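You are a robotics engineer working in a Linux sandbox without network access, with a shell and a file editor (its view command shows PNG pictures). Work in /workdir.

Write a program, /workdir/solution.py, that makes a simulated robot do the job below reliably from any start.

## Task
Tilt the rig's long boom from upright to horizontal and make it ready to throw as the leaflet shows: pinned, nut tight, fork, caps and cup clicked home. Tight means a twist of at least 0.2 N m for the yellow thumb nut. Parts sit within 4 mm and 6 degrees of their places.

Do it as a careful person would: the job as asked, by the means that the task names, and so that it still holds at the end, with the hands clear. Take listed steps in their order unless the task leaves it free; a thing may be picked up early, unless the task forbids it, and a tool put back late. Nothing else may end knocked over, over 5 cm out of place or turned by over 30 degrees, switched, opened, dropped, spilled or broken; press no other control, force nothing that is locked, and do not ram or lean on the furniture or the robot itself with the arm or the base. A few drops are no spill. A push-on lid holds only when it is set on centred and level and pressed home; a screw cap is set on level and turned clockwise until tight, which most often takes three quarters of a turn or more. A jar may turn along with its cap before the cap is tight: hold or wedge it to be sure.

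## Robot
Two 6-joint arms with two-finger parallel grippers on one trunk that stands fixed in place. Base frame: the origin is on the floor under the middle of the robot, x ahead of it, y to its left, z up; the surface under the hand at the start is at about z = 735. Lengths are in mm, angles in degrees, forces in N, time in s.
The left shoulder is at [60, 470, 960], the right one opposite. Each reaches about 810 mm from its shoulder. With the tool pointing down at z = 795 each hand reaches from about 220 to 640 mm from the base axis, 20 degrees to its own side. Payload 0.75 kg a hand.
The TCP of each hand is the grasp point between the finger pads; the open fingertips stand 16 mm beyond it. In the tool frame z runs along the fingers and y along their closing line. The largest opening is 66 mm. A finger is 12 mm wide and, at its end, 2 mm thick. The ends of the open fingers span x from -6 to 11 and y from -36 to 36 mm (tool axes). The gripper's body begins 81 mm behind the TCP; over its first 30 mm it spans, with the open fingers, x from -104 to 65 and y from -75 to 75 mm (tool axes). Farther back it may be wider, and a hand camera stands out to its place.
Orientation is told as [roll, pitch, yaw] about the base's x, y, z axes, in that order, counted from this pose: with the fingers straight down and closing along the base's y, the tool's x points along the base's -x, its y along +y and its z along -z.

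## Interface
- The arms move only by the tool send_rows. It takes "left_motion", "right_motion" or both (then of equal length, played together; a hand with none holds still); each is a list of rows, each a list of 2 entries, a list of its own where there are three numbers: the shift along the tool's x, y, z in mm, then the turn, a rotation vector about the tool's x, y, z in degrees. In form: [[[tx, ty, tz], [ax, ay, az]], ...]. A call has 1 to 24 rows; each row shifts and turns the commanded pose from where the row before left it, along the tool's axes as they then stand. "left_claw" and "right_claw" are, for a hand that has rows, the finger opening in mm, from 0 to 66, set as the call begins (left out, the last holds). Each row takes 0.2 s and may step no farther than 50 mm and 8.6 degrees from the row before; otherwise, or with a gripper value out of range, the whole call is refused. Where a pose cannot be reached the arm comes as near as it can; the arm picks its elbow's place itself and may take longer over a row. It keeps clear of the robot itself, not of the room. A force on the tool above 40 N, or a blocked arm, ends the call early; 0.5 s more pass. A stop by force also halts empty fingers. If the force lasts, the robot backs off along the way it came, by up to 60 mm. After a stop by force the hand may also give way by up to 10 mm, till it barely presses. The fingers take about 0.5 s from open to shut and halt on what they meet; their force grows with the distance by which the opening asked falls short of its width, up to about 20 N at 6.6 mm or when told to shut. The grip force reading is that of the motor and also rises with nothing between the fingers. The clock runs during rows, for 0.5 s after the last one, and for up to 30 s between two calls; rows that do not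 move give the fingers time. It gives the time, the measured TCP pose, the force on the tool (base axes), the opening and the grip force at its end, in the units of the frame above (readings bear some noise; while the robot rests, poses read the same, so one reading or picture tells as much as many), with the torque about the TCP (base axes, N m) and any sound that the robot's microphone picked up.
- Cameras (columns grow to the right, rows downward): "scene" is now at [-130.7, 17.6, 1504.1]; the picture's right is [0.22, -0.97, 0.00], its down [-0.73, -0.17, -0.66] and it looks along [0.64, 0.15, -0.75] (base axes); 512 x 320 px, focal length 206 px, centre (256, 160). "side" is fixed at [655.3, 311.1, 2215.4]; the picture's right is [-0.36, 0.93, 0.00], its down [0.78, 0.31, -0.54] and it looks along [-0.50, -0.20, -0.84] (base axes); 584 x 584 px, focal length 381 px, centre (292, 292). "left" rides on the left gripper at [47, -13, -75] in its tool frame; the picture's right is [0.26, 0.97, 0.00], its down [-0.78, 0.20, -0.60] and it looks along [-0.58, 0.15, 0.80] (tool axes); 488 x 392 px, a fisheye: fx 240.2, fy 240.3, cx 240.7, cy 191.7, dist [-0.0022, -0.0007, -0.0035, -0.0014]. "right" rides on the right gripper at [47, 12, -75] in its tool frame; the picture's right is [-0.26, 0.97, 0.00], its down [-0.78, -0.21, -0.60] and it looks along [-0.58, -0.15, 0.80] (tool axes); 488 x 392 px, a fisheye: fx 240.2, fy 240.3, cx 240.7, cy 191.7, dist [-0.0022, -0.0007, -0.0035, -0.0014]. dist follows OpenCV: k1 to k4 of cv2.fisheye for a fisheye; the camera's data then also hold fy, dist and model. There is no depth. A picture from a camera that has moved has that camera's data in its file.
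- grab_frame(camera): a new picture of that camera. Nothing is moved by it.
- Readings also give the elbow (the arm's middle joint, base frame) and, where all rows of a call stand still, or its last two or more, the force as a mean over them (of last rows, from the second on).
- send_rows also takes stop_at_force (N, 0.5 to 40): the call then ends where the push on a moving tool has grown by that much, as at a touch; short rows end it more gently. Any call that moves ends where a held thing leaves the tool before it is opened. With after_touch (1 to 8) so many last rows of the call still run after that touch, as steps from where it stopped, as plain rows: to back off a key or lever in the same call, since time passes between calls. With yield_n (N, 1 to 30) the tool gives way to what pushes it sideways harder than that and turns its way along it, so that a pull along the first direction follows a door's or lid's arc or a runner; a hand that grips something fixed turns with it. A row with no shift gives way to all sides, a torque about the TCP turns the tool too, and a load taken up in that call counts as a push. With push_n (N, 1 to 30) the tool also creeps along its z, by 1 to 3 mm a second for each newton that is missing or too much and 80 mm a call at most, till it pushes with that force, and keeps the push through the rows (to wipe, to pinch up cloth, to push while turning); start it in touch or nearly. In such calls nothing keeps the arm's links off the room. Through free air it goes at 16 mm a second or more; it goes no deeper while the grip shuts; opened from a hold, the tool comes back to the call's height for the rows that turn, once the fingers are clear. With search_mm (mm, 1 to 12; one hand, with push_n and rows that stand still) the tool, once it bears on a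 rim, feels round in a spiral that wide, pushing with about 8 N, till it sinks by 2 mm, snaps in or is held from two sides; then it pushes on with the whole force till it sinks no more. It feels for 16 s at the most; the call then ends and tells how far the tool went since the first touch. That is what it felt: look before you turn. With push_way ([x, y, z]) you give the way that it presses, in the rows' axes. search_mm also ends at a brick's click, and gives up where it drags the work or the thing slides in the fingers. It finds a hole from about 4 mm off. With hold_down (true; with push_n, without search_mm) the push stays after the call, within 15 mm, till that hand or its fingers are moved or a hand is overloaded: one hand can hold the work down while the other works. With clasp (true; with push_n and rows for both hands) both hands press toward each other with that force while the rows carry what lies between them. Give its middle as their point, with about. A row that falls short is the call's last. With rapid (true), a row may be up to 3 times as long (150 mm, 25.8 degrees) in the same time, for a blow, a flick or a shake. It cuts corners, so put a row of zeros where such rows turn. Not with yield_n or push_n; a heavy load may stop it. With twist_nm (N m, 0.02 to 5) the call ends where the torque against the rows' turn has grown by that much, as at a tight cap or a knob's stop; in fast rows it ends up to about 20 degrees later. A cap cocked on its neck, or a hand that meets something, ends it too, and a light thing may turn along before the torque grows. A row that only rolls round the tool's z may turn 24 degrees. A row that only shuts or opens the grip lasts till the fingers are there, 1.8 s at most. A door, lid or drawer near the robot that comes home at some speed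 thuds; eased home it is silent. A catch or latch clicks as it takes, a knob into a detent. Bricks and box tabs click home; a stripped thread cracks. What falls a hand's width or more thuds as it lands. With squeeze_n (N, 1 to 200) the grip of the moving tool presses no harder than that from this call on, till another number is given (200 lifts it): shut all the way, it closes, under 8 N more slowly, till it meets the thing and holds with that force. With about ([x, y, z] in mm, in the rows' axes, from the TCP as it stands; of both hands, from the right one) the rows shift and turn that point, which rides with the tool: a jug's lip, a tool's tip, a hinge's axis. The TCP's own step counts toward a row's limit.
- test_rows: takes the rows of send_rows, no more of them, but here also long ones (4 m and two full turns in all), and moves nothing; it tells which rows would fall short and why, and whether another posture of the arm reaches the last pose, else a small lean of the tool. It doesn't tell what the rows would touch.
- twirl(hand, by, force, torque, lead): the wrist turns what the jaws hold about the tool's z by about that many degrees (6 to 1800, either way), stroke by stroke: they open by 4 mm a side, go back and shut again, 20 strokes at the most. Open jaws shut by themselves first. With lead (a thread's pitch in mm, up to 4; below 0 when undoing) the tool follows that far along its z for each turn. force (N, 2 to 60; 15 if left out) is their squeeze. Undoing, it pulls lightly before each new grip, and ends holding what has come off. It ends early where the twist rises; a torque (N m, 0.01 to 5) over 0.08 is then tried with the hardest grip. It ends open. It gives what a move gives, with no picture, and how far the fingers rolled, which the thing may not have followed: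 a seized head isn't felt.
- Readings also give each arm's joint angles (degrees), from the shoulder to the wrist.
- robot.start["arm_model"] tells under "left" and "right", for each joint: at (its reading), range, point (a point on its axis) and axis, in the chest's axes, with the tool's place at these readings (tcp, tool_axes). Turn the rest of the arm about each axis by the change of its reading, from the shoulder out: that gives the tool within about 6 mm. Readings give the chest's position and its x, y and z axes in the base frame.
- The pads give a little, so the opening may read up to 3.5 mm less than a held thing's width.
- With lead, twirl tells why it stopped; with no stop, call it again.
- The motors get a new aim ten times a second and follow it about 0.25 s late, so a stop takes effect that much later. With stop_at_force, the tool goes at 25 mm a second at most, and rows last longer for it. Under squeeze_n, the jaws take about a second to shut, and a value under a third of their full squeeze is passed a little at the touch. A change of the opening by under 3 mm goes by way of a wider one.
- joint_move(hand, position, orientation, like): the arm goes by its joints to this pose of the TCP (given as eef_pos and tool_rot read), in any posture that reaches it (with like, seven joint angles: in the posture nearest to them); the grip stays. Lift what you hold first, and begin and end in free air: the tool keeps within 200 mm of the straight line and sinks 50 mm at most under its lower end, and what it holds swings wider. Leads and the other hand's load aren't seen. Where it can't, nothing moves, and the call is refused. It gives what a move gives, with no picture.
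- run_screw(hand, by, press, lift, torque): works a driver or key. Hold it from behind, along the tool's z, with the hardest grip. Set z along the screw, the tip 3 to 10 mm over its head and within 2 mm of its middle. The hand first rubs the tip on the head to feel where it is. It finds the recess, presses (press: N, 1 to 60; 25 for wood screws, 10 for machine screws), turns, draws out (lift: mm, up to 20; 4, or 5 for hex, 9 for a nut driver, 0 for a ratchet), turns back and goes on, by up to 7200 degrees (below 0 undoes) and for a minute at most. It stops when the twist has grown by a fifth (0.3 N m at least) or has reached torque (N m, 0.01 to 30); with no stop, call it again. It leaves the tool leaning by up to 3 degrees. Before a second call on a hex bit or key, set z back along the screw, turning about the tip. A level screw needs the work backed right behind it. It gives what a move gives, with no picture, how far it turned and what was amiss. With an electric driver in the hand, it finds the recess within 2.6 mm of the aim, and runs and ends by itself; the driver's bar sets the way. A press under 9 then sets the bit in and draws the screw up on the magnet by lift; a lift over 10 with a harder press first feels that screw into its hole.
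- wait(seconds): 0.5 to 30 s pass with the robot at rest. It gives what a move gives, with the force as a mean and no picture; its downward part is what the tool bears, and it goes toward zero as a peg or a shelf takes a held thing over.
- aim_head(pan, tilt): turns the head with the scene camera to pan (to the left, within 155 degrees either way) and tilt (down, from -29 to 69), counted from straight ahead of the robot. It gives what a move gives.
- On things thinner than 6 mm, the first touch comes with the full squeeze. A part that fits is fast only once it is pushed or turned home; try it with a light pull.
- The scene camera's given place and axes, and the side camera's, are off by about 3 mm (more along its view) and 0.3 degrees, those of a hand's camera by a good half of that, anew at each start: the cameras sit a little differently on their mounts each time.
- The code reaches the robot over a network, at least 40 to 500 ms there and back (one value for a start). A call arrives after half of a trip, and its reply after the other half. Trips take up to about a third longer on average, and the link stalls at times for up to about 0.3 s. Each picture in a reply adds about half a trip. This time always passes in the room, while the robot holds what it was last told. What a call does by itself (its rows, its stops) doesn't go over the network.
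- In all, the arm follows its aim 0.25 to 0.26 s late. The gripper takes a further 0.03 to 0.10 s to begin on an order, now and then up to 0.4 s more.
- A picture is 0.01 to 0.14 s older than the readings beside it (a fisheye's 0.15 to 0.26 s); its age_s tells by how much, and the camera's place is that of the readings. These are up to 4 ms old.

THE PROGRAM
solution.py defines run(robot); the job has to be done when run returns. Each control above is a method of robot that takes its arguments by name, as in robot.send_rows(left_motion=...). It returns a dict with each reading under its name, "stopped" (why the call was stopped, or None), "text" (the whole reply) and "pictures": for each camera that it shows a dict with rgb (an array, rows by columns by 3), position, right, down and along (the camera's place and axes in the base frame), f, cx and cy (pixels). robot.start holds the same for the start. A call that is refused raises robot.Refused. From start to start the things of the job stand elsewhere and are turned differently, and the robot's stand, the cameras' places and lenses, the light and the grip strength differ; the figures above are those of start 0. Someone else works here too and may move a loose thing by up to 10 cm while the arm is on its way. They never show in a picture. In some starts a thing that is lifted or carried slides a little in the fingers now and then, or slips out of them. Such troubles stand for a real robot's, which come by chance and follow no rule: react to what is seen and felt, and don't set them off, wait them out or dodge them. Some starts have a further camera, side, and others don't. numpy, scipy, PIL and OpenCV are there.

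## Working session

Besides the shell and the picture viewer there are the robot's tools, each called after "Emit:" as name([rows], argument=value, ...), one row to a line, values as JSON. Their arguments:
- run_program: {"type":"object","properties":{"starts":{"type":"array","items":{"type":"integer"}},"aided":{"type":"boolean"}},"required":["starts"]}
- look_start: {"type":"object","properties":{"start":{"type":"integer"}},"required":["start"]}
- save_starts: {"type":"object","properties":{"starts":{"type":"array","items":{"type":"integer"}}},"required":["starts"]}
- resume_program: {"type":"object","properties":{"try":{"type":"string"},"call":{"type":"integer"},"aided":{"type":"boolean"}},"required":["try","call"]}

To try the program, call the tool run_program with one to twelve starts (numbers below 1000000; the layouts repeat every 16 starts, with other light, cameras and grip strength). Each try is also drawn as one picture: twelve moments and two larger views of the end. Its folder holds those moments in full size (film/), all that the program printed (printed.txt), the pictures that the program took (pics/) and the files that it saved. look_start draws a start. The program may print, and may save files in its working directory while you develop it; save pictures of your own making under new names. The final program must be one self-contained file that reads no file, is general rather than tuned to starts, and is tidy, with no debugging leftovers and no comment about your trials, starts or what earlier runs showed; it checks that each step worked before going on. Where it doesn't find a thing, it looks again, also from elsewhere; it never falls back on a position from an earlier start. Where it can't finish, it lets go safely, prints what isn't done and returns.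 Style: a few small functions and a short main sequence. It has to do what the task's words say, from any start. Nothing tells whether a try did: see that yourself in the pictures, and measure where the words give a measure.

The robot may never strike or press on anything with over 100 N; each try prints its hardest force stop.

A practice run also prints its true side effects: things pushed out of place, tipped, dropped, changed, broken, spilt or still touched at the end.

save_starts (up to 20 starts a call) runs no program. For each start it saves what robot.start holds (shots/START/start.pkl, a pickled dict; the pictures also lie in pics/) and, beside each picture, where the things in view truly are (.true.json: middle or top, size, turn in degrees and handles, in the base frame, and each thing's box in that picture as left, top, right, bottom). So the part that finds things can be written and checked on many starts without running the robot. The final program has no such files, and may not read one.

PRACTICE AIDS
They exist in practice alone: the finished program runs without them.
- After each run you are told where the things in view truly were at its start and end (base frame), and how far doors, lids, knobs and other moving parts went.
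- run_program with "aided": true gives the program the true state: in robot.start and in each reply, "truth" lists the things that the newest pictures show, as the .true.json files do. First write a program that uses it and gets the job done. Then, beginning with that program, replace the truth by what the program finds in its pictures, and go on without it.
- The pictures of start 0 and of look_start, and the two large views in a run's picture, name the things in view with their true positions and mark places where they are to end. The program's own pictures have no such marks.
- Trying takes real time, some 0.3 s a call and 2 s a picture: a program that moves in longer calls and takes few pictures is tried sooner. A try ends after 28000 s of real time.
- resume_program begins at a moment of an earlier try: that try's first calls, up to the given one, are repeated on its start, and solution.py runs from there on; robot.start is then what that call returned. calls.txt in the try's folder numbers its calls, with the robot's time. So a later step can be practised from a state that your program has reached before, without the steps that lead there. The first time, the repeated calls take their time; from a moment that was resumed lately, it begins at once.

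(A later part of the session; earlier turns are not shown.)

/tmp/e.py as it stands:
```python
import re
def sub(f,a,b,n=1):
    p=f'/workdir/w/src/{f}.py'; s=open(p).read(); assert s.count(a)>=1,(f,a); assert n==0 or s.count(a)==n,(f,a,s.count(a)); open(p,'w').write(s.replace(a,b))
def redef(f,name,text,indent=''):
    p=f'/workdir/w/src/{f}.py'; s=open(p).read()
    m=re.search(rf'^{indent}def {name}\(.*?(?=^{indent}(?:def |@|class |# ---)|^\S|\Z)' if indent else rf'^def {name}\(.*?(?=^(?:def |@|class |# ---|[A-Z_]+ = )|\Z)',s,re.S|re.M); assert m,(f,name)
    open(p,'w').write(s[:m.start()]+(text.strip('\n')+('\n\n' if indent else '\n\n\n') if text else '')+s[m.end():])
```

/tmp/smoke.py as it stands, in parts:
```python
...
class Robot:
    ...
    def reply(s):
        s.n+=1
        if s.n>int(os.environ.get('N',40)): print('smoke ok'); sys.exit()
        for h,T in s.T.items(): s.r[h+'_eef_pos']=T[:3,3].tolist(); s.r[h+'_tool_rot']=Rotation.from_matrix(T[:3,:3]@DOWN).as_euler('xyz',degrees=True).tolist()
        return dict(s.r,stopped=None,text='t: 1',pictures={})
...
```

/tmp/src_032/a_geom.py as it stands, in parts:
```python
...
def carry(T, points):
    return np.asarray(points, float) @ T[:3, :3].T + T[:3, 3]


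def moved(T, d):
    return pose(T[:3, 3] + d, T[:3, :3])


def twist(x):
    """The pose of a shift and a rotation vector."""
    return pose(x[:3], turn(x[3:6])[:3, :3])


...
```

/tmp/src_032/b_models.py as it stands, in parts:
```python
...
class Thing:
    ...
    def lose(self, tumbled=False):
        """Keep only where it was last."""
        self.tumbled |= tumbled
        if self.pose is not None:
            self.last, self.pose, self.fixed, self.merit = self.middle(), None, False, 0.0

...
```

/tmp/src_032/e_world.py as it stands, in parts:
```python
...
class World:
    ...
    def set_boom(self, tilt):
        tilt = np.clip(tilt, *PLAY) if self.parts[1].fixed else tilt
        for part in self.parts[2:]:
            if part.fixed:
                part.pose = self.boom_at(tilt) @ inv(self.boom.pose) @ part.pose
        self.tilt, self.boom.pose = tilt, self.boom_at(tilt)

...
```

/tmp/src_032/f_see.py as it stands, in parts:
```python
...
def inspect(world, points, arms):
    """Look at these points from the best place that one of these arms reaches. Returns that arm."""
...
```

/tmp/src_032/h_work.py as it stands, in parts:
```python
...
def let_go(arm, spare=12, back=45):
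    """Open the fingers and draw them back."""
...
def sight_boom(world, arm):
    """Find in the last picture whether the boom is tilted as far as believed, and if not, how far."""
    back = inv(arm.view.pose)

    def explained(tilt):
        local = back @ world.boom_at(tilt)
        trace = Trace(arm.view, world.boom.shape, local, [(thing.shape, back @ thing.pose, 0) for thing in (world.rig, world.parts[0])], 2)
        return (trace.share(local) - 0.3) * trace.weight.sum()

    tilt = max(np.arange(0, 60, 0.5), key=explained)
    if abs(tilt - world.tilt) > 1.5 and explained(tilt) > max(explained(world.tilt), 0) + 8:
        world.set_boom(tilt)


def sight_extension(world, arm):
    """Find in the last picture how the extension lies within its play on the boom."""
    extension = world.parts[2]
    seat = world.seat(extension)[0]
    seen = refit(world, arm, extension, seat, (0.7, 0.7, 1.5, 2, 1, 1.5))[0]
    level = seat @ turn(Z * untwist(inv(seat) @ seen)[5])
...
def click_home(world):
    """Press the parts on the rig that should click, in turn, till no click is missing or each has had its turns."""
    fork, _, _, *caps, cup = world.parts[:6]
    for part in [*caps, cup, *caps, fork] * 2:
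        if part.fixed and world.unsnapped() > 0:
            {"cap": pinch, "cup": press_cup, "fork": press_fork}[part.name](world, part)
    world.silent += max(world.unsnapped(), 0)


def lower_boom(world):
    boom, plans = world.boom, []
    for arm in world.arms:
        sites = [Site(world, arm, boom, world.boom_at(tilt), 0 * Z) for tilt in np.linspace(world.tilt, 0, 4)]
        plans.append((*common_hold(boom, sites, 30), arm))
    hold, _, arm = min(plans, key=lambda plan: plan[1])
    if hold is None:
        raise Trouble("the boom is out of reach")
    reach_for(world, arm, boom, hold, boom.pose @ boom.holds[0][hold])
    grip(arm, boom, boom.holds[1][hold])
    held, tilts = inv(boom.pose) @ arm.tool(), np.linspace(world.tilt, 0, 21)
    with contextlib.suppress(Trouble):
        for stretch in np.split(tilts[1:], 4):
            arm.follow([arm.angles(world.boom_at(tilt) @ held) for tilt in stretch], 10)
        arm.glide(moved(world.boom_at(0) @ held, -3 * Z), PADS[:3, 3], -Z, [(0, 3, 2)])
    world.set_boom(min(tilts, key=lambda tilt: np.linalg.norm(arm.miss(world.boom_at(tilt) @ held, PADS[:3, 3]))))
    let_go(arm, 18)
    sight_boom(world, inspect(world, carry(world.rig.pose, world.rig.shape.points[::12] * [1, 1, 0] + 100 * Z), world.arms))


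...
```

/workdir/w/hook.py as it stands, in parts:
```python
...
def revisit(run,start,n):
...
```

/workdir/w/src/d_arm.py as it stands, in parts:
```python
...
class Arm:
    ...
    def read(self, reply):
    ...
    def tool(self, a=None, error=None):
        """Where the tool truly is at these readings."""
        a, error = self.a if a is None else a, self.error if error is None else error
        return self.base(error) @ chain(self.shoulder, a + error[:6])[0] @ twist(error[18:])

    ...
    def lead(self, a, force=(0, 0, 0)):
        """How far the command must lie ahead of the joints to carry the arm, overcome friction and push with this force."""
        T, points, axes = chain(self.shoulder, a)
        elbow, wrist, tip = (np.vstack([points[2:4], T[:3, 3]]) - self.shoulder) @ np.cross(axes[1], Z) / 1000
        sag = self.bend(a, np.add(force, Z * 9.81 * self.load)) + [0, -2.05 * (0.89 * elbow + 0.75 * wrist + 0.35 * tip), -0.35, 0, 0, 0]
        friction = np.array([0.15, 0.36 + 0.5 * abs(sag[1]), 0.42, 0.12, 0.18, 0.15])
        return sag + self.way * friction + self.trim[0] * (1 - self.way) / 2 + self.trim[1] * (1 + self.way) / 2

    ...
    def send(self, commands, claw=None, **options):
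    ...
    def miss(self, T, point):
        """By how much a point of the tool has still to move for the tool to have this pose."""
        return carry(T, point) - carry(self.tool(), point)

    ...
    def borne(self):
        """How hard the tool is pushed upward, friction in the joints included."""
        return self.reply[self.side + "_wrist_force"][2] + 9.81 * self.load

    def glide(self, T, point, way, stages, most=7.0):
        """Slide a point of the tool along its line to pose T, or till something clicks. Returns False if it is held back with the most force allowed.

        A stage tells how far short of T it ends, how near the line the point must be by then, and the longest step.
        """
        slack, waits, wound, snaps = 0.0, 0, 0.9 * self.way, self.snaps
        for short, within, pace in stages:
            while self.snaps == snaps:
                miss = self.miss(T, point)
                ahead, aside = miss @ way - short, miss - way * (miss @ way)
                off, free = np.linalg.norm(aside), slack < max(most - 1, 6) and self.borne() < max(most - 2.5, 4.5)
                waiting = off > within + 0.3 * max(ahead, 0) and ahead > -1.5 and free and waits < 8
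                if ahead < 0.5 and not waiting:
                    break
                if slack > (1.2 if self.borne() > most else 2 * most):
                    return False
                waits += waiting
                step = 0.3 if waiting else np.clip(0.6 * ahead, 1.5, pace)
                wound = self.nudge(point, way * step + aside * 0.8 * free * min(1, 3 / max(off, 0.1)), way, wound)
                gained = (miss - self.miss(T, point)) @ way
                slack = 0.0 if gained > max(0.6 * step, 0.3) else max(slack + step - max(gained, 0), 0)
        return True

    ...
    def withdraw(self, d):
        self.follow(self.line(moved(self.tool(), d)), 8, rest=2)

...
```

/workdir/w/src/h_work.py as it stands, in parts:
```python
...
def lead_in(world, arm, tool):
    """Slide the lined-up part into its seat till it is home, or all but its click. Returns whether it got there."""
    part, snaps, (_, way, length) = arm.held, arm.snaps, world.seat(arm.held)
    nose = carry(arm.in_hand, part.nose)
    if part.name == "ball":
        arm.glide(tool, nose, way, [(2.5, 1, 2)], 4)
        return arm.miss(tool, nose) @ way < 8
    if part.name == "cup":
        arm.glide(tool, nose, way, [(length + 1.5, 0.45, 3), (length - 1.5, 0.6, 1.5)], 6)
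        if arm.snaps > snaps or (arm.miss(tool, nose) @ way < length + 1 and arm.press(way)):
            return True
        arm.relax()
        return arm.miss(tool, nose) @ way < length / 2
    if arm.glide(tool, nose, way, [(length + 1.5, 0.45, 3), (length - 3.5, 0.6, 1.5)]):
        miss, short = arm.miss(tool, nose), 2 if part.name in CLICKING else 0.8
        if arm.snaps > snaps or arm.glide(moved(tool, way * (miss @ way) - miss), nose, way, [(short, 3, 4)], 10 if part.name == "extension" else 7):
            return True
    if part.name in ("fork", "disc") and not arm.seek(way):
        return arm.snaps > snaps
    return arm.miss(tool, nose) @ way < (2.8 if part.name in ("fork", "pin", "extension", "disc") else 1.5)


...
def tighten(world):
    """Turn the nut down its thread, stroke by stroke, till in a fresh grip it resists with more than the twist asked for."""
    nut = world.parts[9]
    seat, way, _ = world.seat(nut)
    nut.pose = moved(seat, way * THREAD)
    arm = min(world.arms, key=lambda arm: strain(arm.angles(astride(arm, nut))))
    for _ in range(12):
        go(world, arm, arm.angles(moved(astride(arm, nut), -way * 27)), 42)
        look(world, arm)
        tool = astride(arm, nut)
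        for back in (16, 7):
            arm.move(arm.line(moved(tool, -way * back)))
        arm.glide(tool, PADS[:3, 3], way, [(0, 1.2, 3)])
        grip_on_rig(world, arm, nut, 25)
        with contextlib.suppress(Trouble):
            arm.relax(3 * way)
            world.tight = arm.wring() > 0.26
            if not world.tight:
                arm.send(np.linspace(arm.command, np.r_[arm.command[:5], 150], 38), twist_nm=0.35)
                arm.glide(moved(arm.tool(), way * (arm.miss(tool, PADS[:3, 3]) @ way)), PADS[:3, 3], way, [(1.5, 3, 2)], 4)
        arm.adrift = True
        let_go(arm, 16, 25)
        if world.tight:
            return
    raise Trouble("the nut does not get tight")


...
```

```bash
cd /workdir/w; cat > /tmp/x.py <<'E'
exec(open('/tmp/e.py').read())
sub('d_arm','def glide(self, T, point, way, stages, most=7.0):','def glide(self, T, point, way, stages, most=7.0, guided=-np.inf):')
sub('d_arm','''how near the line the point must be by then, and the longest step.
''','''how near the line the point must be by then, and the longest step.
        On the last stretch, as long as guided, a hole or a peg leads the way, and to steer against it would prise at the rig.
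''')
sub('d_arm','''                off, free = np.linalg.norm(aside), slack < max(most - 1, 6) and self.borne() < max(most - 2.5, 4.5)
''','''                off = np.linalg.norm(aside)
                free = miss @ way > guided and slack < max(most - 1, 6) and self.borne() < max(most - 2.5, 4.5)
''')
redef('d_arm','relax','''
    def relax(self):
        """Stop pushing on what the tool touches."""
        self.way = np.zeros(6)
        aim = self.a + self.lead(self.a)
        self.send([(self.command + aim) / 2, aim, aim])
''','    ')
redef('d_arm','wring','''
    def torque(self):
        """How hard the held thing resists the wrist's turn, in N m."""
        return -np.dot(self.reply[self.side + "_wrist_torque"], self.tool()[:3, 2])

    def wring(self):
        """Wind the wrist on in small steps for as long as the held thing resists. Returns the greatest twist."""
        twists = []
        while len(twists) < 2 or (max(twists) > 0.12 and len(twists) < 9):
            self.send([self.command + [0, 0, 0, 0, 0, 3]] * 2)
            twists.append(self.torque())
        return max(twists)

    def stroke(self):
        """Turn the wrist to the end of its travel, or till the held thing resists."""
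        self.adrift = True
        for half in np.split(np.linspace(self.command, np.r_[self.command[:5], 150], 38), 2):
            self.send(half, twist_nm=0.35)
            if self.torque() > 0.2:
                return
''','    ')
sub('h_work','(length - 1.5, 0.6, 1.5)], 6)','(length - 1.5, 0.6, 1.5)], 6, length - 2)')
sub('h_work','(length - 3.5, 0.6, 1.5)]):','(length - 3.5, 0.6, 1.5)], 7, length - 2):')
sub('h_work','(2.8 if part.name in ("fork", "pin", "extension", "disc") else 1.5)','(2.8 if part.name == "pin" else 3.7)')
sub('h_work','''            arm.relax(3 * way)
            world.tight = arm.wring() > 0.26
            if not world.tight:
                arm.send(np.linspace(arm.command, np.r_[arm.command[:5], 150], 38), twist_nm=0.35)
                arm.glide(moved(arm.tool(), way * (arm.miss(tool, PADS[:3, 3]) @ way)), PADS[:3, 3], way, [(1.5, 3, 2)], 4)
        arm.adrift = True
        let_go(arm, 16, 25)
''','''            arm.glide(moved(arm.tool(), 1.5 * way), PADS[:3, 3], way, [(0, 3, 1.5)], 3.5)
            world.tight = arm.wring() > 0.26
            if not world.tight:
                arm.stroke()
                arm.glide(moved(arm.tool(), way * (arm.miss(tool, PADS[:3, 3]) @ way)), PADS[:3, 3], way, [(0.5, 3, 2)], 4)
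        arm.send([arm.command] * 4, claw=42)
        arm.withdraw(-25 * way)
''')
E
python - < /tmp/x.py; grep -n 'relax(' src/*.py; for s in 109 86; do grep -n -B14 'Mishap: the extension' ../runs/033_start$s/trace.txt | grep 'look\|Mishap\|pick\|####' | cut -c1-200; done; grep -n 'Mishap' ../runs/033_start{100,109}/trace.txt
```

```text
src/d_arm.py:308:    def relax(self):
src/h_work.py:35:        arm.relax()
src/h_work.py:50:    arm.relax()
src/h_work.py:269:        arm.relax()
src/h_work.py:352:            helper.relax()
35-look right 7 4.0s [ 50.  22.  97.  -7.  71. -10.] for* 0.63:1 pin* 0.92:1 ext 0.25:614 cap 0.35:0 cap 0.64:1 cup* 0.85:0 dis 0.45:1 dis 0.43:0 dis 0.96:0 nut 0.29:1 bal* 0.73:0
37-##### bring_forward extension
43-look left 8 3.7s [-12.  38.  80. -39.  59.  59.] for 0.63:1 pin 0.92:1 ext 0.25:614 cap 0.35:0 cap 0.64:1 cup 0.85:0 dis 0.45:1 dis 0.43:0 dis 0.96:0 nut* 0.87:1 bal 0.73:0
47-look left 9 4.7s [-19.  34.  85.  -6.  45. 102.] for 0.63:1 pin 0.92:1 cap* 0.35:0 cap 0.64:1 cup 0.85:0 dis 0.45:1 dis 0.43:0 dis 0.96:0 nut* 0.64:1 bal 0.73:0
49:!!! Mishap: the extension is not to be seen.
376-look right 34 3.0s [ 62.  39.  78. -55.  52. -88.] 
379-##### mount extension
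380-pick extension right [   0.  -52.   18. -119. -119.  -16.] [ 45.  31. 114.  23.  34.  93.]
385-look right 35 2.2s [ 43.  23. 115.  20.  41.  96.] ext* 0.47:63
387:!!! Mishap: the extension has moved.
389-##### mount extension
391-pick extension right [ -0. -49.  -6.   0.   0.  90.] [ 50.  36. 101.   2.  44. -67.]
396-look right 36 3.2s [ 50.  29. 100.   1.  51. -67.] ext* 1.00:58 dis* 0.98:1
398:!!! Mishap: the extension has moved.
../runs/033_start100/trace.txt:196:!!! Mishap: the boom is not down.
../runs/033_start109/trace.txt:49:!!! Mishap: the extension is not to be seen.
../runs/033_start109/trace.txt:368:!!! Mishap: there is no room round the cap.
../runs/033_start109/trace.txt:654:!!! Mishap: the left arm stopped: stopped in row 7 (left hand): the held thing left the tool; the commanded pose is now the measured one.
../runs/033_start109/trace.txt:1122:!!! Mishap: the nut is not on the rig.
../runs/033_start109/trace.txt:1149:!!! Mishap: the joint is not between the fingers.
../runs/033_start109/trace.txt:1174:!!! Mishap: the joint is not between the fingers.
../runs/033_start109/trace.txt:1199:!!! Mishap: the joint is not between the fingers.
../runs/033_start109/trace.txt:1224:!!! Mishap: the joint is not between the fingers.
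../runs/033_start109/trace.txt:1251:!!! Mishap: the joint is not between the fingers.
../runs/033_start109/trace.txt:1277:!!! Mishap: the joint is not between the fingers.
../runs/033_start109/trace.txt:1302:!!! Mishap: the joint is not between the fingers.
../runs/033_start109/trace.txt:1328:!!! Mishap: the joint is not between the fingers.
../runs/033_start109/trace.txt:1353:!!! Mishap: the joint is not between the fingers.
../runs/033_start109/trace.txt:1378:!!! Mishap: the joint is not between the fingers.
```

```bash
cd /workdir/w; cat > /tmp/x.py <<'E'
exec(open('/tmp/e.py').read())
sub('h_work','''    """Find in the last picture whether the boom is tilted as far as believed, and if not, how far."""''',
'''    """Find in the last picture how far the boom is tilted. If it has swung up though pinned, fork and pin are out of place."""''')
sub('h_work','''max(explained(world.tilt), 0) + 8:
        world.set_boom(tilt)
''','''max(explained(world.tilt), 0) + 8:
        for part in world.parts[:2] if world.parts[1].fixed and tilt > 20 else ():
            part.lose(tumbled=True)
        world.set_boom(tilt)


def check_boom(world):
    sight_boom(world, inspect(world, carry(world.rig.pose, world.rig.shape.points[::12] * [1, 1, 0] + 100 * Z), world.arms))
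''')
sub('h_work','''    let_go(arm, 18)
    sight_boom(world, inspect(world, carry(world.rig.pose, world.rig.shape.points[::12] * [1, 1, 0] + 100 * Z), world.arms))
''','''    let_go(arm, 18)
    check_boom(world)
''')
sub('h_work','''    fork, _, _, *caps, cup = world.parts[:6]
    for part in''','''    fork, _, _, *caps, cup = world.parts[:6]
    if any(arm.pops for arm in world.arms):
        check_boom(world)
    for part in''')
E
python - < /tmp/x.py
cat > /tmp/x.py <<'E'
import sys; sys.path[:0]=['/workdir/w','/workdir/w/src']
from hook import *
import h_work as S
for s,ns in ((93,(55,58,60,64,80,81,82,83)),(109,(66,70,96,97,98)),(98,range(80,100,2))):
    out=[]
    for n in ns:
        W,arm=revisit(33,s,n); S.sight_boom(W,arm); out.append((n,round(float(W.tilt),1)))
    print(s,out)
E
python - < /tmp/x.py; N=25 python - < /tmp/smoke.py 2>&1 | tail -3
```

```text
93 [(55, -0.1), (58, 0.0), (60, 0.0), (64, 1.1), (80, 57.0), (81, 58.0), (82, 57.5), (83, 57.5)]
109 [(66, -0.1), (70, -0.1), (96, 57.5), (97, 57.5), (98, 57.5)]
98 [(80, 0.9), (82, 1.0), (84, 1.1), (86, 0.9), (88, 1.0), (90, 0.9), (92, 1.1), (94, 1.0), (96, 1.1), (98, 1.1)]
smoke ok
```

```bash
cd /workdir; mkdir -p /tmp/src_034; cp w/src/*.py /tmp/src_034; df -h /workdir | tail -1
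```

```text
/dev/vda        252G  5.0G   77G   7% /
```

Emit:
run_program(starts=[93,109,98,38,102,103,104,106,107,108,110,114])

```text
start 93: the program ran to its end; ended at 1360 s after 834 calls; force stops 0; side effects: none; picture: runs/034_start93/film.png
truly, at the start (base frame, mm): trigger pin middle [344.0, -179.0, 744.0], turned -92.0 degrees; boom extension middle [256.0, -227.0, 744.0], turned 78.0 degrees; throwing ball middle [437.0, -81.0, 769.0], turned -86.0 degrees; counterweight disc middle [412.0, 228.0, 741.0], turned -47.0 degrees; counterweight disc middle [259.0, 46.0, 741.0], turned 86.0 degrees; counterweight disc middle [324.0, 136.0, 741.0], turned -134.0 degrees; fork post middle [441.0, -317.0, 790.0], turned 100.0 degrees; locking cap middle [388.0, 159.0, 742.0], turned -73.0 degrees; locking cap middle [524.0, -174.0, 742.0], turned -66.0 degrees; ball cup middle [444.0, -403.0, 747.0], turned 99.0 degrees; yellow thumb nut middle [497.0, 165.0, 742.0], turned -17.0 degrees; rig boom middle [459.0, 49.0, 875.0], turned to 55.0 degrees (shut -8.0, open 58.0); boom leaflet middle [667.0, 3.0, 868.0], turned -94.0 degrees; red plug middle [405.0, -528.0, 742.0], turned -90.0 degrees
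truly, at the end (base frame, mm): trigger pin middle [452.0, -25.0, 846.0], turned -88.0 degrees; boom extension middle [458.0, -141.0, 854.0], turned -91.0 degrees; throwing ball middle [456.0, -206.0, 897.0], turned 51.0 degrees; counterweight disc middle [458.0, 140.0, 861.0], turned 138.0 degrees; counterweight disc middle [459.0, 141.0, 873.0], turned -38.0 degrees; counterweight disc middle [459.0, 140.0, 849.0], turned -118.0 degrees; fork post middle [459.0, -25.0, 801.0], turned 92.0 degrees; locking cap middle [459.0, -73.0, 861.0], turned -49.0 degrees; ball cup middle [456.0, -207.0, 868.0], turned -15.0 degrees; yellow thumb nut middle [459.0, 141.0, 886.0], turned -46.0 degrees; headlamp middle [332.0, 579.0, 750.0], turned -80.0 degrees; red lead middle [303.0, -580.0, 738.0]; drive motor middle [401.0, 511.0, 752.0], turned -84.0 degrees; red plug middle [405.0, -528.0, 742.0], turned -90.0 degrees; receiver block middle [328.0, 645.0, 746.0], turned -86.0 degrees; red plug middle [405.0, -632.0, 742.0], turned -90.0 degrees
truly, parts that move: rig boom turns from -8 (shut) to 58 (open) degrees: 55 at the start, -0.2 to 55 on the way, 1 at the end
The boom is ready to throw.

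start 109: the program ran to its end; ended at 1285 s after 799 calls; force stops 0; side effects: none; picture: runs/034_start109/film.png
truly, at the start (base frame, mm): trigger pin middle [344.0, -179.0, 744.0], turned -92.0 degrees; boom extension middle [256.0, -227.0, 744.0], turned 78.0 degrees; throwing ball middle [437.0, -81.0, 769.0], turned -86.0 degrees; counterweight disc middle [412.0, 228.0, 741.0], turned -47.0 degrees; counterweight disc middle [259.0, 46.0, 741.0], turned 86.0 degrees; counterweight disc middle [324.0, 136.0, 741.0], turned -134.0 degrees; fork post middle [441.0, -317.0, 790.0], turned 100.0 degrees; locking cap middle [388.0, 159.0, 742.0], turned -73.0 degrees; locking cap middle [524.0, -174.0, 742.0], turned -66.0 degrees; ball cup middle [444.0, -403.0, 747.0], turned 99.0 degrees; yellow thumb nut middle [497.0, 165.0, 742.0], turned -17.0 degrees; rig boom middle [459.0, 49.0, 875.0], turned to 55.0 degrees (shut -8.0, open 58.0); boom leaflet middle [667.0, 3.0, 868.0], turned -94.0 degrees
truly, at the end (base frame, mm): trigger pin middle [452.0, -25.0, 846.0], turned -90.0 degrees; boom extension middle [458.0, -141.0, 854.0], turned -91.0 degrees; throwing ball middle [456.0, -207.0, 896.0], turned -27.0 degrees; counterweight disc middle [460.0, 140.0, 861.0], turned -62.0 degrees; counterweight disc middle [459.0, 141.0, 873.0], turned 154.0 degrees; counterweight disc middle [459.0, 141.0, 849.0], turned -126.0 degrees; fork post middle [459.0, -25.0, 801.0], turned 90.0 degrees; locking cap middle [459.0, -73.0, 861.0], turned -47.0 degrees; ball cup middle [457.0, -208.0, 868.0], turned -17.0 degrees; yellow thumb nut middle [459.0, 141.0, 886.0], turned -59.0 degrees; headlamp middle [332.0, 579.0, 750.0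], turned -80.0 degrees; red lead middle [303.0, -580.0, 738.0]; drive motor middle [401.0, 511.0, 752.0], turned -84.0 degrees; red plug middle [405.0, -528.0, 742.0], turned -90.0 degrees; receiver block middle [328.0, 645.0, 746.0], turned -86.0 degrees; red plug middle [405.0, -632.0, 742.0], turned -90.0 degrees
truly, parts that move: rig boom turns from -8 (shut) to 58 (open) degrees: 55 at the start, -0.2 to 55 on the way, 1 at the end
The boom is ready to throw.

start 98: the program ran to its end; ended at 2198 s after 1164 calls; force stops 1, the hardest at 40 N; side effects: none; picture: runs/034_start98/film.png
truly, at the start (base frame, mm): trigger pin middle [395.0, -105.0, 744.0], turned 163.0 degrees; boom extension middle [410.0, -382.0, 744.0], turned -52.0 degrees; throwing ball middle [353.0, -181.0, 761.0], turned 94.0 degrees; counterweight disc middle [459.0, 294.0, 741.0], turned -3.0 degrees; counterweight disc middle [603.0, 317.0, 741.0], turned -108.0 degrees; counterweight disc middle [465.0, 173.0, 741.0], turned -71.0 degrees; fork post middle [518.0, -79.0, 790.0], turned -67.0 degrees; locking cap middle [570.0, -252.0, 742.0], turned 46.0 degrees; ball cup middle [485.0, 59.0, 747.0], turned -137.0 degrees; yellow thumb nut middle [356.0, 102.0, 742.0], turned 49.0 degrees; rig boom middle [559.0, 99.0, 875.0], turned to 55.0 degrees (shut -8.0, open 58.0)
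truly, at the end (base frame, mm): trigger pin middle [551.0, 25.0, 846.0], turned -90.0 degrees; boom extension middle [558.0, -91.0, 854.0], turned -91.0 degrees; throwing ball middle [557.0, -157.0, 896.0], turned -87.0 degrees; counterweight disc middle [559.0, 190.0, 849.0], turned 101.0 degrees; counterweight disc middle [559.0, 191.0, 861.0], turned -91.0 degrees; counterweight disc middle [559.0, 191.0, 873.0], turned -158.0 degrees; fork post middle [559.0, 25.0, 801.0], turned 90.0 degrees; ball cup middle [557.0, -157.0, 868.0], turned 89.0 degrees; yellow thumb nut middle [559.0, 191.0, 886.0], turned 106.0 degrees; red lead middle [403.0, -530.0, 738.0]; headlamp middle [432.0, 629.0, 750.0], turned -80.0 degrees; drive motor middle [501.0, 561.0, 752.0], turned -84.0 degrees; red plug middle [505.0, -478.0, 742.0], turned -90.0 degrees; receiver block middle [428.0, 695.0, 746.0], turned -86.0 degrees; red plug middle [505.0, -582.0, 742.0], turned -90.0 degrees; blue plug middle [507.0, -648.0, 742.0], turned -90.0 degrees
truly, parts that move: rig boom turns from -8 (shut) to 58 (open) degrees: 55 at the start, -0.4 to 55.5 on the way, 1 at the end
Mishap: the cup is not on the rig.
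Mishap: the right arm stopped: stopped in row 3 (right hand): the arm was blocked; the commanded pose is now the measured one.
Mishap: no free way for the right arm.
The boom is ready to throw.

start 38: the program ran to its end; ended at 1615 s after 896 calls; force stops 0; side effects: none; picture: runs/034_start38/film.png
truly, at the start (base frame, mm): trigger pin middle [458.0, -155.0, 744.0], turned 173.0 degrees; boom extension middle [316.0, -178.0, 744.0], turned -69.0 degrees; throwing ball middle [542.0, -76.0, 769.0], turned 110.0 degrees; counterweight disc middle [326.0, -23.0, 741.0], turned -3.0 degrees; counterweight disc middle [420.0, 152.0, 741.0], turned -25.0 degrees; counterweight disc middle [358.0, 311.0, 741.0], turned 112.0 degrees; fork post middle [412.0, 6.0, 790.0], turned 45.0 degrees; locking cap middle [323.0, -290.0, 742.0], turned 66.0 degrees; locking cap middle [593.0, 296.0, 742.0], turned -178.0 degrees; ball cup middle [306.0, 62.0, 747.0], turned 153.0 degrees; yellow thumb nut middle [400.0, 225.0, 742.0], turned -59.0 degrees; rig boom middle [509.0, 49.0, 875.0], turned to 55.0 degrees (shut -8.0, open 58.0); drive motor middle [451.0, 511.0, 752.0], turned -84.0 degrees; green cargo ball middle [563.0, 478.0, 769.0], turned 90.0 degrees
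truly, at the end (base frame, mm): trigger pin middle [502.0, -25.0, 846.0], turned -89.0 degrees; boom extension middle [509.0, -141.0, 854.0], turned -90.0 degrees; throwing ball middle [510.0, -207.0, 897.0], turned -94.0 degrees; counterweight disc middle [509.0, 140.0, 849.0], turned 55.0 degrees; counterweight disc middle [509.0, 141.0, 873.0], turned -144.0 degrees; counterweight disc middle [508.0, 140.0, 861.0], turned -179.0 degrees; fork post middle [509.0, -25.0, 801.0], turned 91.0 degrees; ball cup middle [509.0, -208.0, 868.0], turned 104.0 degrees; yellow thumb nut middle [509.0, 141.0, 886.0], turned -18.0 degrees; headlamp middle [382.0, 579.0, 750.0], turned -80.0 degrees; red lead middle [353.0, -580.0, 738.0]; drive motor middle [451.0, 511.0, 752.0], turned -84.0 degrees; receiver block middle [378.0, 645.0, 746.0], turned -86.0 degrees; red plug middle [455.0, -528.0, 742.0], turned -90.0 degrees; red plug middle [455.0, -632.0, 742.0], turned -90.0 degrees; green cargo ball middle [563.0, 478.0, 769.0], turned 90.0 degrees
truly, parts that move: rig boom turns from -8 (shut) to 58 (open) degrees: 55 at the start, -0.2 to 55 on the way, 1 at the end
Mishap: the cap has moved.
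The boom is ready to throw.

start 102: the program ran to its end; ended at 2219 s after 1312 calls; force stops 0; side effects: none; picture: runs/034_start102/film.png
truly, at the start (base frame, mm): trigger pin middle [458.0, -155.0, 744.0], turned 173.0 degrees; boom extension middle [316.0, -178.0, 744.0], turned -69.0 degrees; throwing ball middle [542.0, -76.0, 769.0], turned 110.0 degrees; counterweight disc middle [326.0, -23.0, 741.0], turned -3.0 degrees; counterweight disc middle [420.0, 152.0, 741.0], turned -25.0 degrees; counterweight disc middle [358.0, 311.0, 741.0], turned 112.0 degrees; fork post middle [412.0, 6.0, 790.0], turned 45.0 degrees; locking cap middle [323.0, -290.0, 742.0], turned 66.0 degrees; locking cap middle [592.0, 296.0, 742.0], turned -178.0 degrees; ball cup middle [306.0, 62.0, 747.0], turned 153.0 degrees; yellow thumb nut middle [400.0, 225.0, 742.0], turned -59.0 degrees; rig boom middle [509.0, 49.0, 875.0], turned to 55.0 degrees (shut -8.0, open 58.0); drive motor middle [451.0, 512.0, 752.0], turned -84.0 degrees
truly, at the end (base frame, mm): trigger pin middle [502.0, 71.0, 859.0], turned 91.0 degrees; boom extension middle [509.0, -27.0, 1026.0], turned -91.0 degrees; throwing ball middle [367.0, -89.0, 761.0], turned -7.0 degrees; counterweight disc middle [509.0, 123.0, 787.0], turned 30.0 degrees; counterweight disc middle [509.0, 133.0, 793.0], turned -159.0 degrees; counterweight disc middle [509.0, 143.0, 800.0], turned -179.0 degrees; fork post middle [510.0, 37.0, 829.0], turned 90.0 degrees; locking cap middle [509.0, 16.0, 973.0], turned -6.0 degrees; locking cap middle [509.0, -3.0, 1003.0], turned -109.0 degrees; ball cup middle [508.0, -50.0, 1090.0], turned 66.0 degrees; yellow thumb nut middle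 [509.0, 160.0, 811.0], turned 56.0 degrees; headlamp middle [382.0, 579.0, 750.0], turned -80.0 degrees; red lead middle [353.0, -580.0, 738.0]; drive motor middle [451.0, 512.0, 752.0], turned -84.0 degrees; receiver block middle [378.0, 645.0, 746.0], turned -86.0 degrees; red plug middle [455.0, -528.0, 742.0], turned -90.0 degrees
truly, parts that move: rig boom turns from -8 (shut) to 58 (open) degrees: 55 at the start, -0.3 to 58 on the way, 58 at the end
Mishap: the nut is not on the rig.
Mishap: the fork is not to be seen.
Mishap: the fork is not to be seen.
Mishap: the fork is not to be seen.
Mishap: the fork is not to be seen.
Mishap: the fork is not to be seen.
Mishap: the fork is not to be seen.
Mishap: the fork is not to be seen.
Mishap: the fork is not to be seen.
Mishap: the fork is not to be seen.
Not done: fit the fork, lower the boom, fit the pin, fit the nut, tighten the nut, fit the ball.

start 103: the program ran to its end; ended at 1544 s after 852 calls; force stops 0; side effects: none; picture: runs/034_start103/film.png
truly, at the start (base frame, mm): trigger pin middle [448.0, -56.0, 744.0], turned -130.0 degrees; boom extension middle [316.0, -229.0, 744.0], turned -115.0 degrees; throwing ball middle [561.0, -186.0, 761.0], turned -49.0 degrees; counterweight disc middle [303.0, 254.0, 741.0], turned -173.0 degrees; counterweight disc middle [341.0, -36.0, 741.0], turned -153.0 degrees; counterweight disc middle [367.0, 361.0, 741.0], turned 59.0 degrees; fork post middle [542.0, -118.0, 790.0], turned 61.0 degrees; locking cap middle [439.0, 231.0, 742.0], turned 62.0 degrees; locking cap middle [278.0, 63.0, 742.0], turned 97.0 degrees; ball cup middle [556.0, -354.0, 747.0], turned 173.0 degrees; yellow thumb nut middle [417.0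, 172.0, 742.0], turned 167.0 degrees; rig boom middle [509.0, 99.0, 875.0], turned to 55.0 degrees (shut -8.0, open 58.0)
truly, at the end (base frame, mm): trigger pin middle [501.0, 25.0, 846.0], turned -90.0 degrees; boom extension middle [508.0, -91.0, 854.0], turned -91.0 degrees; throwing ball middle [506.0, -159.0, 897.0], turned -146.0 degrees; counterweight disc middle [510.0, 191.0, 861.0], turned 63.0 degrees; counterweight disc middle [510.0, 190.0, 849.0], turned -162.0 degrees; counterweight disc middle [509.0, 190.0, 873.0], turned 135.0 degrees; fork post middle [509.0, 25.0, 801.0], turned 90.0 degrees; ball cup middle [506.0, -158.0, 869.0], turned -70.0 degrees; yellow thumb nut middle [509.0, 191.0, 886.0], turned -43.0 degrees; red lead middle [353.0, -530.0, 738.0]; headlamp middle [382.0, 629.0, 750.0], turned -80.0 degrees; drive motor middle [451.0, 561.0, 752.0], turned -84.0 degrees; red plug middle [455.0, -478.0, 742.0], turned -90.0 degrees; red plug middle [455.0, -582.0, 742.0], turned -90.0 degrees; receiver block middle [378.0, 695.0, 746.0], turned -86.0 degrees; blue plug middle [457.0, -648.0, 742.0], turned -90.0 degrees
truly, parts that move: rig boom turns from -8 (shut) to 58 (open) degrees: 55 at the start, -0.3 to 55 on the way, 1 at the end
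Mishap: the cap is not to be seen.
Mishap: the ball is not where it was.
The boom is ready to throw.

start 104: the program ran to its end; ended at 1342 s after 848 calls; force stops 0; side effects: none; picture: runs/034_start104/film.png
truly, at the start (base frame, mm): trigger pin middle [458.0, -335.0, 744.0], turned 71.0 degrees; boom extension middle [273.0, -196.0, 744.0], turned -94.0 degrees; throwing ball middle [408.0, -225.0, 761.0], turned 49.0 degrees; counterweight disc middle [388.0, 149.0, 741.0], turned 31.0 degrees; counterweight disc middle [382.0, 25.0, 741.0], turned 131.0 degrees; counterweight disc middle [553.0, 329.0, 741.0], turned 122.0 degrees; fork post middle [381.0, -54.0, 790.0], turned 143.0 degrees; locking cap middle [380.0, 310.0, 742.0], turned -48.0 degrees; locking cap middle [526.0, -50.0, 742.0], turned 100.0 degrees; ball cup middle [284.0, 72.0, 747.0], turned -129.0 degrees; yellow thumb nut middle [407.0, 360.0, 742.0], turned 38.0 degrees; rig boom middle [459.0, 99.0, 875.0], turned to 55.0 degrees (shut -8.0, open 58.0); boom leaflet middle [706.0, 37.0, 868.0], turned -103.0 degrees
truly, at the end (base frame, mm): trigger pin middle [452.0, 25.0, 846.0], turned -88.0 degrees; boom extension middle [459.0, -91.0, 854.0], turned -90.0 degrees; throwing ball middle [458.0, -157.0, 896.0], turned 64.0 degrees; counterweight disc middle [460.0, 191.0, 861.0], turned -108.0 degrees; counterweight disc middle [460.0, 191.0, 873.0], turned -16.0 degrees; counterweight disc middle [459.0, 190.0, 849.0], turned 121.0 degrees; fork post middle [459.0, 25.0, 801.0], turned -89.0 degrees; ball cup middle [458.0, -157.0, 868.0], turned 123.0 degrees; yellow thumb nut middle [459.0, 191.0, 886.0], turned -7.0 degrees; red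 lead middle [303.0, -530.0, 738.0]; drive motor middle [401.0, 561.0, 752.0], turned -84.0 degrees; headlamp middle [332.0, 629.0, 750.0], turned -80.0 degrees; red plug middle [405.0, -478.0, 742.0], turned -90.0 degrees; red plug middle [405.0, -582.0, 742.0], turned -90.0 degrees; receiver block middle [328.0, 695.0, 746.0], turned -86.0 degrees; blue plug middle [407.0, -648.0, 742.0], turned -90.0 degrees
truly, parts that move: rig boom turns from -8 (shut) to 58 (open) degrees: 55 at the start, -0.2 to 55 on the way, 1 at the end
Mishap: the extension is not where it was.
The boom is ready to throw.

start 106: the program ran to its end; ended at 1557 s after 916 calls; force stops 0; side effects: none; picture: runs/034_start106/film.png
truly, at the start (base frame, mm): trigger pin middle [375.0, 228.0, 744.0], turned 12.0 degrees; boom extension middle [354.0, -9.0, 744.0], turned 95.0 degrees; throwing ball middle [532.0, -91.0, 761.0], turned -166.0 degrees; counterweight disc middle [466.0, 225.0, 741.0], turned -112.0 degrees; counterweight disc middle [466.0, 376.0, 741.0], turned -40.0 degrees; counterweight disc middle [492.0, 135.0, 741.0], turned 95.0 degrees; fork post middle [349.0, -259.0, 744.0], turned -59.0 degrees; locking cap middle [607.0, -32.0, 742.0], turned -78.0 degrees; locking cap middle [538.0, 259.0, 742.0], turned 178.0 degrees; ball cup middle [431.0, -37.0, 747.0], turned 39.0 degrees; yellow thumb nut middle [537.0, 335.0, 742.0], turned -175.0 degrees; rig boom middle [559.0, 149.0, 875.0], turned to 55.0 degrees (shut -8.0, open 58.0); green cargo ball middle [613.0, 578.0, 769.0], turned 90.0 degrees; drive motor middle [501.0, 611.0, 752.0], turned -84.0 degrees; rack post middle [683.0, 591.0, 833.0], turned -90.0 degrees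; rack post middle [683.0, 637.0, 833.0], turned -90.0 degrees
truly, at the end (base frame, mm): trigger pin middle [552.0, 75.0, 846.0], turned -90.0 degrees; boom extension middle [558.0, -41.0, 854.0], turned -91.0 degrees; throwing ball middle [557.0, -107.0, 896.0], turned -144.0 degrees; counterweight disc middle [558.0, 240.0, 861.0], turned 128.0 degrees; counterweight disc middle [559.0, 240.0, 849.0], turned 44.0 degrees; counterweight disc middle [560.0, 241.0, 873.0], turned -14.0 degrees; fork post middle [559.0, 75.0, 801.0], turned -90.0 degrees; ball cup middle [557.0, -107.0, 868.0], turned 130.0 degrees; yellow thumb nut middle [559.0, 241.0, 886.0], turned -154.0 degrees; red lead middle [403.0, -480.0, 738.0]; headlamp middle [432.0, 679.0, 750.0], turned -80.0 degrees; drive motor middle [501.0, 611.0, 752.0], turned -84.0 degrees; red plug middle [505.0, -532.0, 742.0], turned -90.0 degrees; red plug middle [505.0, -428.0, 742.0], turned -90.0 degrees; blue plug middle [507.0, -598.0, 742.0], turned -90.0 degrees; receiver block middle [428.0, 745.0, 746.0], turned -86.0 degrees
truly, parts that move: rig boom turns from -8 (shut) to 58 (open) degrees: 55 at the start, -0.2 to 55 on the way, 1 at the end
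Mishap: the cap was hemmed in.
Mishap: the ball is not where it was.
The boom is ready to throw.

start 107: the program ran to its end; ended at 1511 s after 901 calls; force stops 1, the hardest at 52 N; side effects: none; picture: runs/034_start107/film.png
truly, at the start (base frame, mm): trigger pin middle [462.0, 321.0, 744.0], turned -77.0 degrees; boom extension middle [503.0, -49.0, 744.0], turned 114.0 degrees; throwing ball middle [339.0, -49.0, 761.0], turned 36.0 degrees; counterweight disc middle [402.0, 90.0, 741.0], turned -77.0 degrees; counterweight disc middle [316.0, 325.0, 741.0], turned 118.0 degrees; counterweight disc middle [366.0, 461.0, 741.0], turned 82.0 degrees; fork post middle [408.0, -1.0, 790.0], turned -57.0 degrees; locking cap middle [332.0, 217.0, 742.0], turned 146.0 degrees; locking cap middle [533.0, 379.0, 742.0], turned -171.0 degrees; ball cup middle [428.0, 182.0, 747.0], turned -26.0 degrees; yellow thumb nut middle [440.0, 251.0, 742.0], turned 131.0 degrees; rig boom middle [509.0, 199.0, 875.0], turned to 55.0 degrees (shut -8.0, open 58.0); drive motor middle [451.0, 661.0, 752.0], turned -84.0 degrees; green cargo ball middle [563.0, 628.0, 769.0], turned 90.0 degrees; rack post middle [633.0, 641.0, 833.0], turned -90.0 degrees; headlamp middle [382.0, 729.0, 750.0], turned -80.0 degrees
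truly, at the end (base frame, mm): trigger pin middle [501.0, 125.0, 846.0], turned -91.0 degrees; boom extension middle [508.0, 9.0, 854.0], turned -91.0 degrees; throwing ball middle [506.0, -56.0, 897.0], turned -66.0 degrees; counterweight disc middle [509.0, 290.0, 861.0], turned 162.0 degrees; counterweight disc middle [509.0, 291.0, 849.0], turned 171.0 degrees; counterweight disc middle [508.0, 291.0, 873.0], turned -179.0 degrees; fork post middle [509.0, 125.0, 801.0], turned -91.0 degrees; locking cap middle [509.0, 77.0, 861.0], turned -130.0 degrees; ball cup middle [506.0, -57.0, 868.0], turned 142.0 degrees; yellow thumb nut middle [509.0, 291.0, 886.0], turned -55.0 degrees; red lead middle [353.0, -430.0, 738.0]; red plug middle [455.0, -482.0, 742.0], turned -90.0 degrees; blue plug middle [457.0, -548.0, 742.0], turned -90.0 degrees; red plug middle [455.0, -378.0, 742.0], turned -90.0 degrees; drive motor middle [451.0, 661.0, 752.0], turned -84.0 degrees; headlamp middle [382.0, 729.0, 750.0], turned -80.0 degrees
truly, parts that move: rig boom turns from -8 (shut) to 58 (open) degrees: 55 at the start, -0.2 to 55 on the way, 1 at the end
Mishap: the left arm stopped: stopped in row 1 (left hand): the force on the tool passed its limit at 52 N (the readings are from after the stop); the commanded pose is now the measured one.
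The boom is ready to throw.

start 108: the program ran to its end; ended at 1733 s after 938 calls; force stops 0; side effects: none; picture: runs/034_start108/film.png
truly, at the start (base frame, mm): trigger pin middle [444.0, -22.0, 744.0], turned -5.0 degrees; boom extension middle [368.0, -137.0, 744.0], turned -117.0 degrees; throwing ball middle [611.0, -384.0, 761.0], turned -104.0 degrees; counterweight disc middle [335.0, 61.0, 741.0], turned 157.0 degrees; counterweight disc middle [318.0, 241.0, 741.0], turned -38.0 degrees; counterweight disc middle [403.0, 190.0, 741.0], turned 166.0 degrees; fork post middle [528.0, -287.0, 790.0], turned 28.0 degrees; locking cap middle [453.0, 115.0, 742.0], turned 163.0 degrees; locking cap middle [432.0, 51.0, 742.0], turned 143.0 degrees; ball cup middle [539.0, -206.0, 747.0], turned -103.0 degrees; yellow thumb nut middle [480.0, 256.0, 742.0], turned -169.0 degrees; rig boom middle [509.0, 49.0, 875.0], turned to 55.0 degrees (shut -8.0, open 58.0); red plug middle [455.0, -528.0, 742.0], turned -90.0 degrees; boom leaflet middle [735.0, 44.0, 868.0], turned -74.0 degrees
truly, at the end (base frame, mm): trigger pin middle [502.0, -25.0, 846.0], turned -90.0 degrees; boom extension middle [508.0, -141.0, 854.0], turned -91.0 degrees; throwing ball middle [508.0, -207.0, 897.0], turned -102.0 degrees; counterweight disc middle [509.0, 141.0, 849.0], turned -159.0 degrees; counterweight disc middle [509.0, 140.0, 861.0], turned 17.0 degrees; counterweight disc middle [510.0, 140.0, 873.0], turned -172.0 degrees; fork post middle [509.0, -25.0, 801.0], turned 89.0 degrees; ball cup middle [508.0, -208.0, 868.0], turned -165.0 degrees; yellow thumb nut middle [509.0, 141.0, 886.0], turned -127.0 degrees; headlamp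 middle [382.0, 579.0, 750.0], turned -80.0 degrees; red lead middle [353.0, -580.0, 738.0]; drive motor middle [451.0, 511.0, 752.0], turned -84.0 degrees; receiver block middle [378.0, 645.0, 746.0], turned -86.0 degrees; red plug middle [455.0, -528.0, 742.0], turned -90.0 degrees; red plug middle [455.0, -632.0, 742.0], turned -90.0 degrees; blue plug middle [457.0, -698.0, 742.0], turned -90.0 degrees
truly, parts that move: rig boom turns from -8 (shut) to 58 (open) degrees: 55 at the start, -0.2 to 55 on the way, 1 at the end
Mishap: the ball is not where it was.
Mishap: the ball is not where it was.
Mishap: the ball is not where it was.
The boom is ready to throw.

start 110: the program ran to its end; ended at 1617 s after 1028 calls; force stops 0; side effects: none; picture: runs/034_start110/film.png
truly, at the start (base frame, mm): trigger pin middle [522.0, -180.0, 744.0], turned -30.0 degrees; boom extension middle [417.0, -336.0, 744.0], turned -25.0 degrees; throwing ball middle [512.0, 36.0, 769.0], turned -77.0 degrees; counterweight disc middle [610.0, -25.0, 741.0], turned -42.0 degrees; counterweight disc middle [379.0, 21.0, 741.0], turned 99.0 degrees; counterweight disc middle [359.0, 135.0, 741.0], turned 157.0 degrees; fork post middle [290.0, -73.0, 790.0], turned 57.0 degrees; locking cap middle [340.0, 195.0, 742.0], turned -29.0 degrees; locking cap middle [471.0, -49.0, 742.0], turned -123.0 degrees; ball cup middle [592.0, -159.0, 747.0], turned -73.0 degrees; yellow thumb nut middle [402.0, 321.0, 742.0], turned -171.0 degrees; rig boom middle [509.0, 149.0, 875.0], turned to 55.0 degrees (shut -8.0, open 58.0)
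truly, at the end (base frame, mm): trigger pin middle [501.0, 75.0, 846.0], turned -89.0 degrees; boom extension middle [509.0, -41.0, 854.0], turned -90.0 degrees; throwing ball middle [508.0, -107.0, 896.0], turned 136.0 degrees; counterweight disc middle [509.0, 240.0, 873.0], turned 88.0 degrees; counterweight disc middle [509.0, 240.0, 861.0], turned 105.0 degrees; counterweight disc middle [509.0, 240.0, 849.0], turned 164.0 degrees; fork post middle [509.0, 75.0, 801.0], turned 91.0 degrees; locking cap middle [509.0, -9.0, 861.0], turned -25.0 degrees; ball cup middle [508.0, -108.0, 868.0], turned -84.0 degrees; yellow thumb nut middle [509.0, 241.0, 886.0], turned 158.0 degrees; red lead middle [353.0, -480.0, 738.0]; red plug middle [455.0, -532.0, 742.0], turned -90.0 degrees; drive motor middle [451.0, 611.0, 752.0], turned -84.0 degrees; headlamp middle [382.0, 679.0, 750.0], turned -80.0 degrees; red plug middle [455.0, -428.0, 742.0], turned -90.0 degrees; blue plug middle [457.0, -598.0, 742.0], turned -90.0 degrees
truly, parts that move: rig boom turns from -8 (shut) to 58 (open) degrees: 55 at the start, -0.3 to 55 on the way, 1 at the end
Mishap: the cup is not on the rig.
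Mishap: the ball is not where it was.
The boom is ready to throw.

start 114: the program ran to its end; ended at 1875 s after 1030 calls; force stops 0; side effects: none; picture: runs/034_start114/film.png
truly, at the start (base frame, mm): trigger pin middle [395.0, -105.0, 744.0], turned 163.0 degrees; boom extension middle [410.0, -382.0, 744.0], turned -52.0 degrees; throwing ball middle [353.0, -181.0, 761.0], turned 94.0 degrees; counterweight disc middle [459.0, 294.0, 741.0], turned -3.0 degrees; counterweight disc middle [603.0, 317.0, 741.0], turned -108.0 degrees; counterweight disc middle [465.0, 173.0, 741.0], turned -71.0 degrees; fork post middle [518.0, -79.0, 790.0], turned -67.0 degrees; locking cap middle [449.0, -5.0, 742.0], turned -161.0 degrees; locking cap middle [570.0, -252.0, 742.0], turned 46.0 degrees; ball cup middle [485.0, 59.0, 747.0], turned -137.0 degrees; yellow thumb nut middle [356.0, 102.0, 742.0], turned 49.0 degrees; rig boom middle [559.0, 99.0, 875.0], turned to 55.0 degrees (shut -8.0, open 58.0); red plug middle [505.0, -478.0, 742.0], turned -90.0 degrees; red lead middle [403.0, -530.0, 738.0]
truly, at the end (base frame, mm): trigger pin middle [552.0, 25.0, 846.0], turned -91.0 degrees; boom extension middle [559.0, -91.0, 854.0], turned -90.0 degrees; throwing ball middle [559.0, -157.0, 897.0], turned -78.0 degrees; counterweight disc middle [559.0, 190.0, 849.0], turned 97.0 degrees; counterweight disc middle [559.0, 190.0, 861.0], turned -101.0 degrees; counterweight disc middle [559.0, 190.0, 873.0], turned -157.0 degrees; fork post middle [559.0, 25.0, 801.0], turned 90.0 degrees; ball cup middle [559.0, -157.0, 868.0], turned 165.0 degrees; yellow thumb nut middle [559.0, 191.0, 886.0], turned 118.0 degrees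; red lead middle [403.0, -530.0, 738.0]; headlamp middle [432.0, 629.0, 750.0], turned -80.0 degrees; drive motor middle [501.0, 561.0, 752.0], turned -84.0 degrees; red plug middle [505.0, -478.0, 742.0], turned -90.0 degrees; receiver block middle [428.0, 695.0, 746.0], turned -86.0 degrees; red plug middle [505.0, -582.0, 742.0], turned -90.0 degrees; blue plug middle [507.0, -648.0, 742.0], turned -90.0 degrees
truly, parts that move: rig boom turns from -8 (shut) to 58 (open) degrees: 55 at the start, -0.4 to 55.1 on the way, 1 at the end
Mishap: the cup is not on the rig.
Mishap: the left arm stopped: stopped in row 8 (left hand): the held thing left the tool; the commanded pose is now the measured one.
The boom is ready to throw.
```

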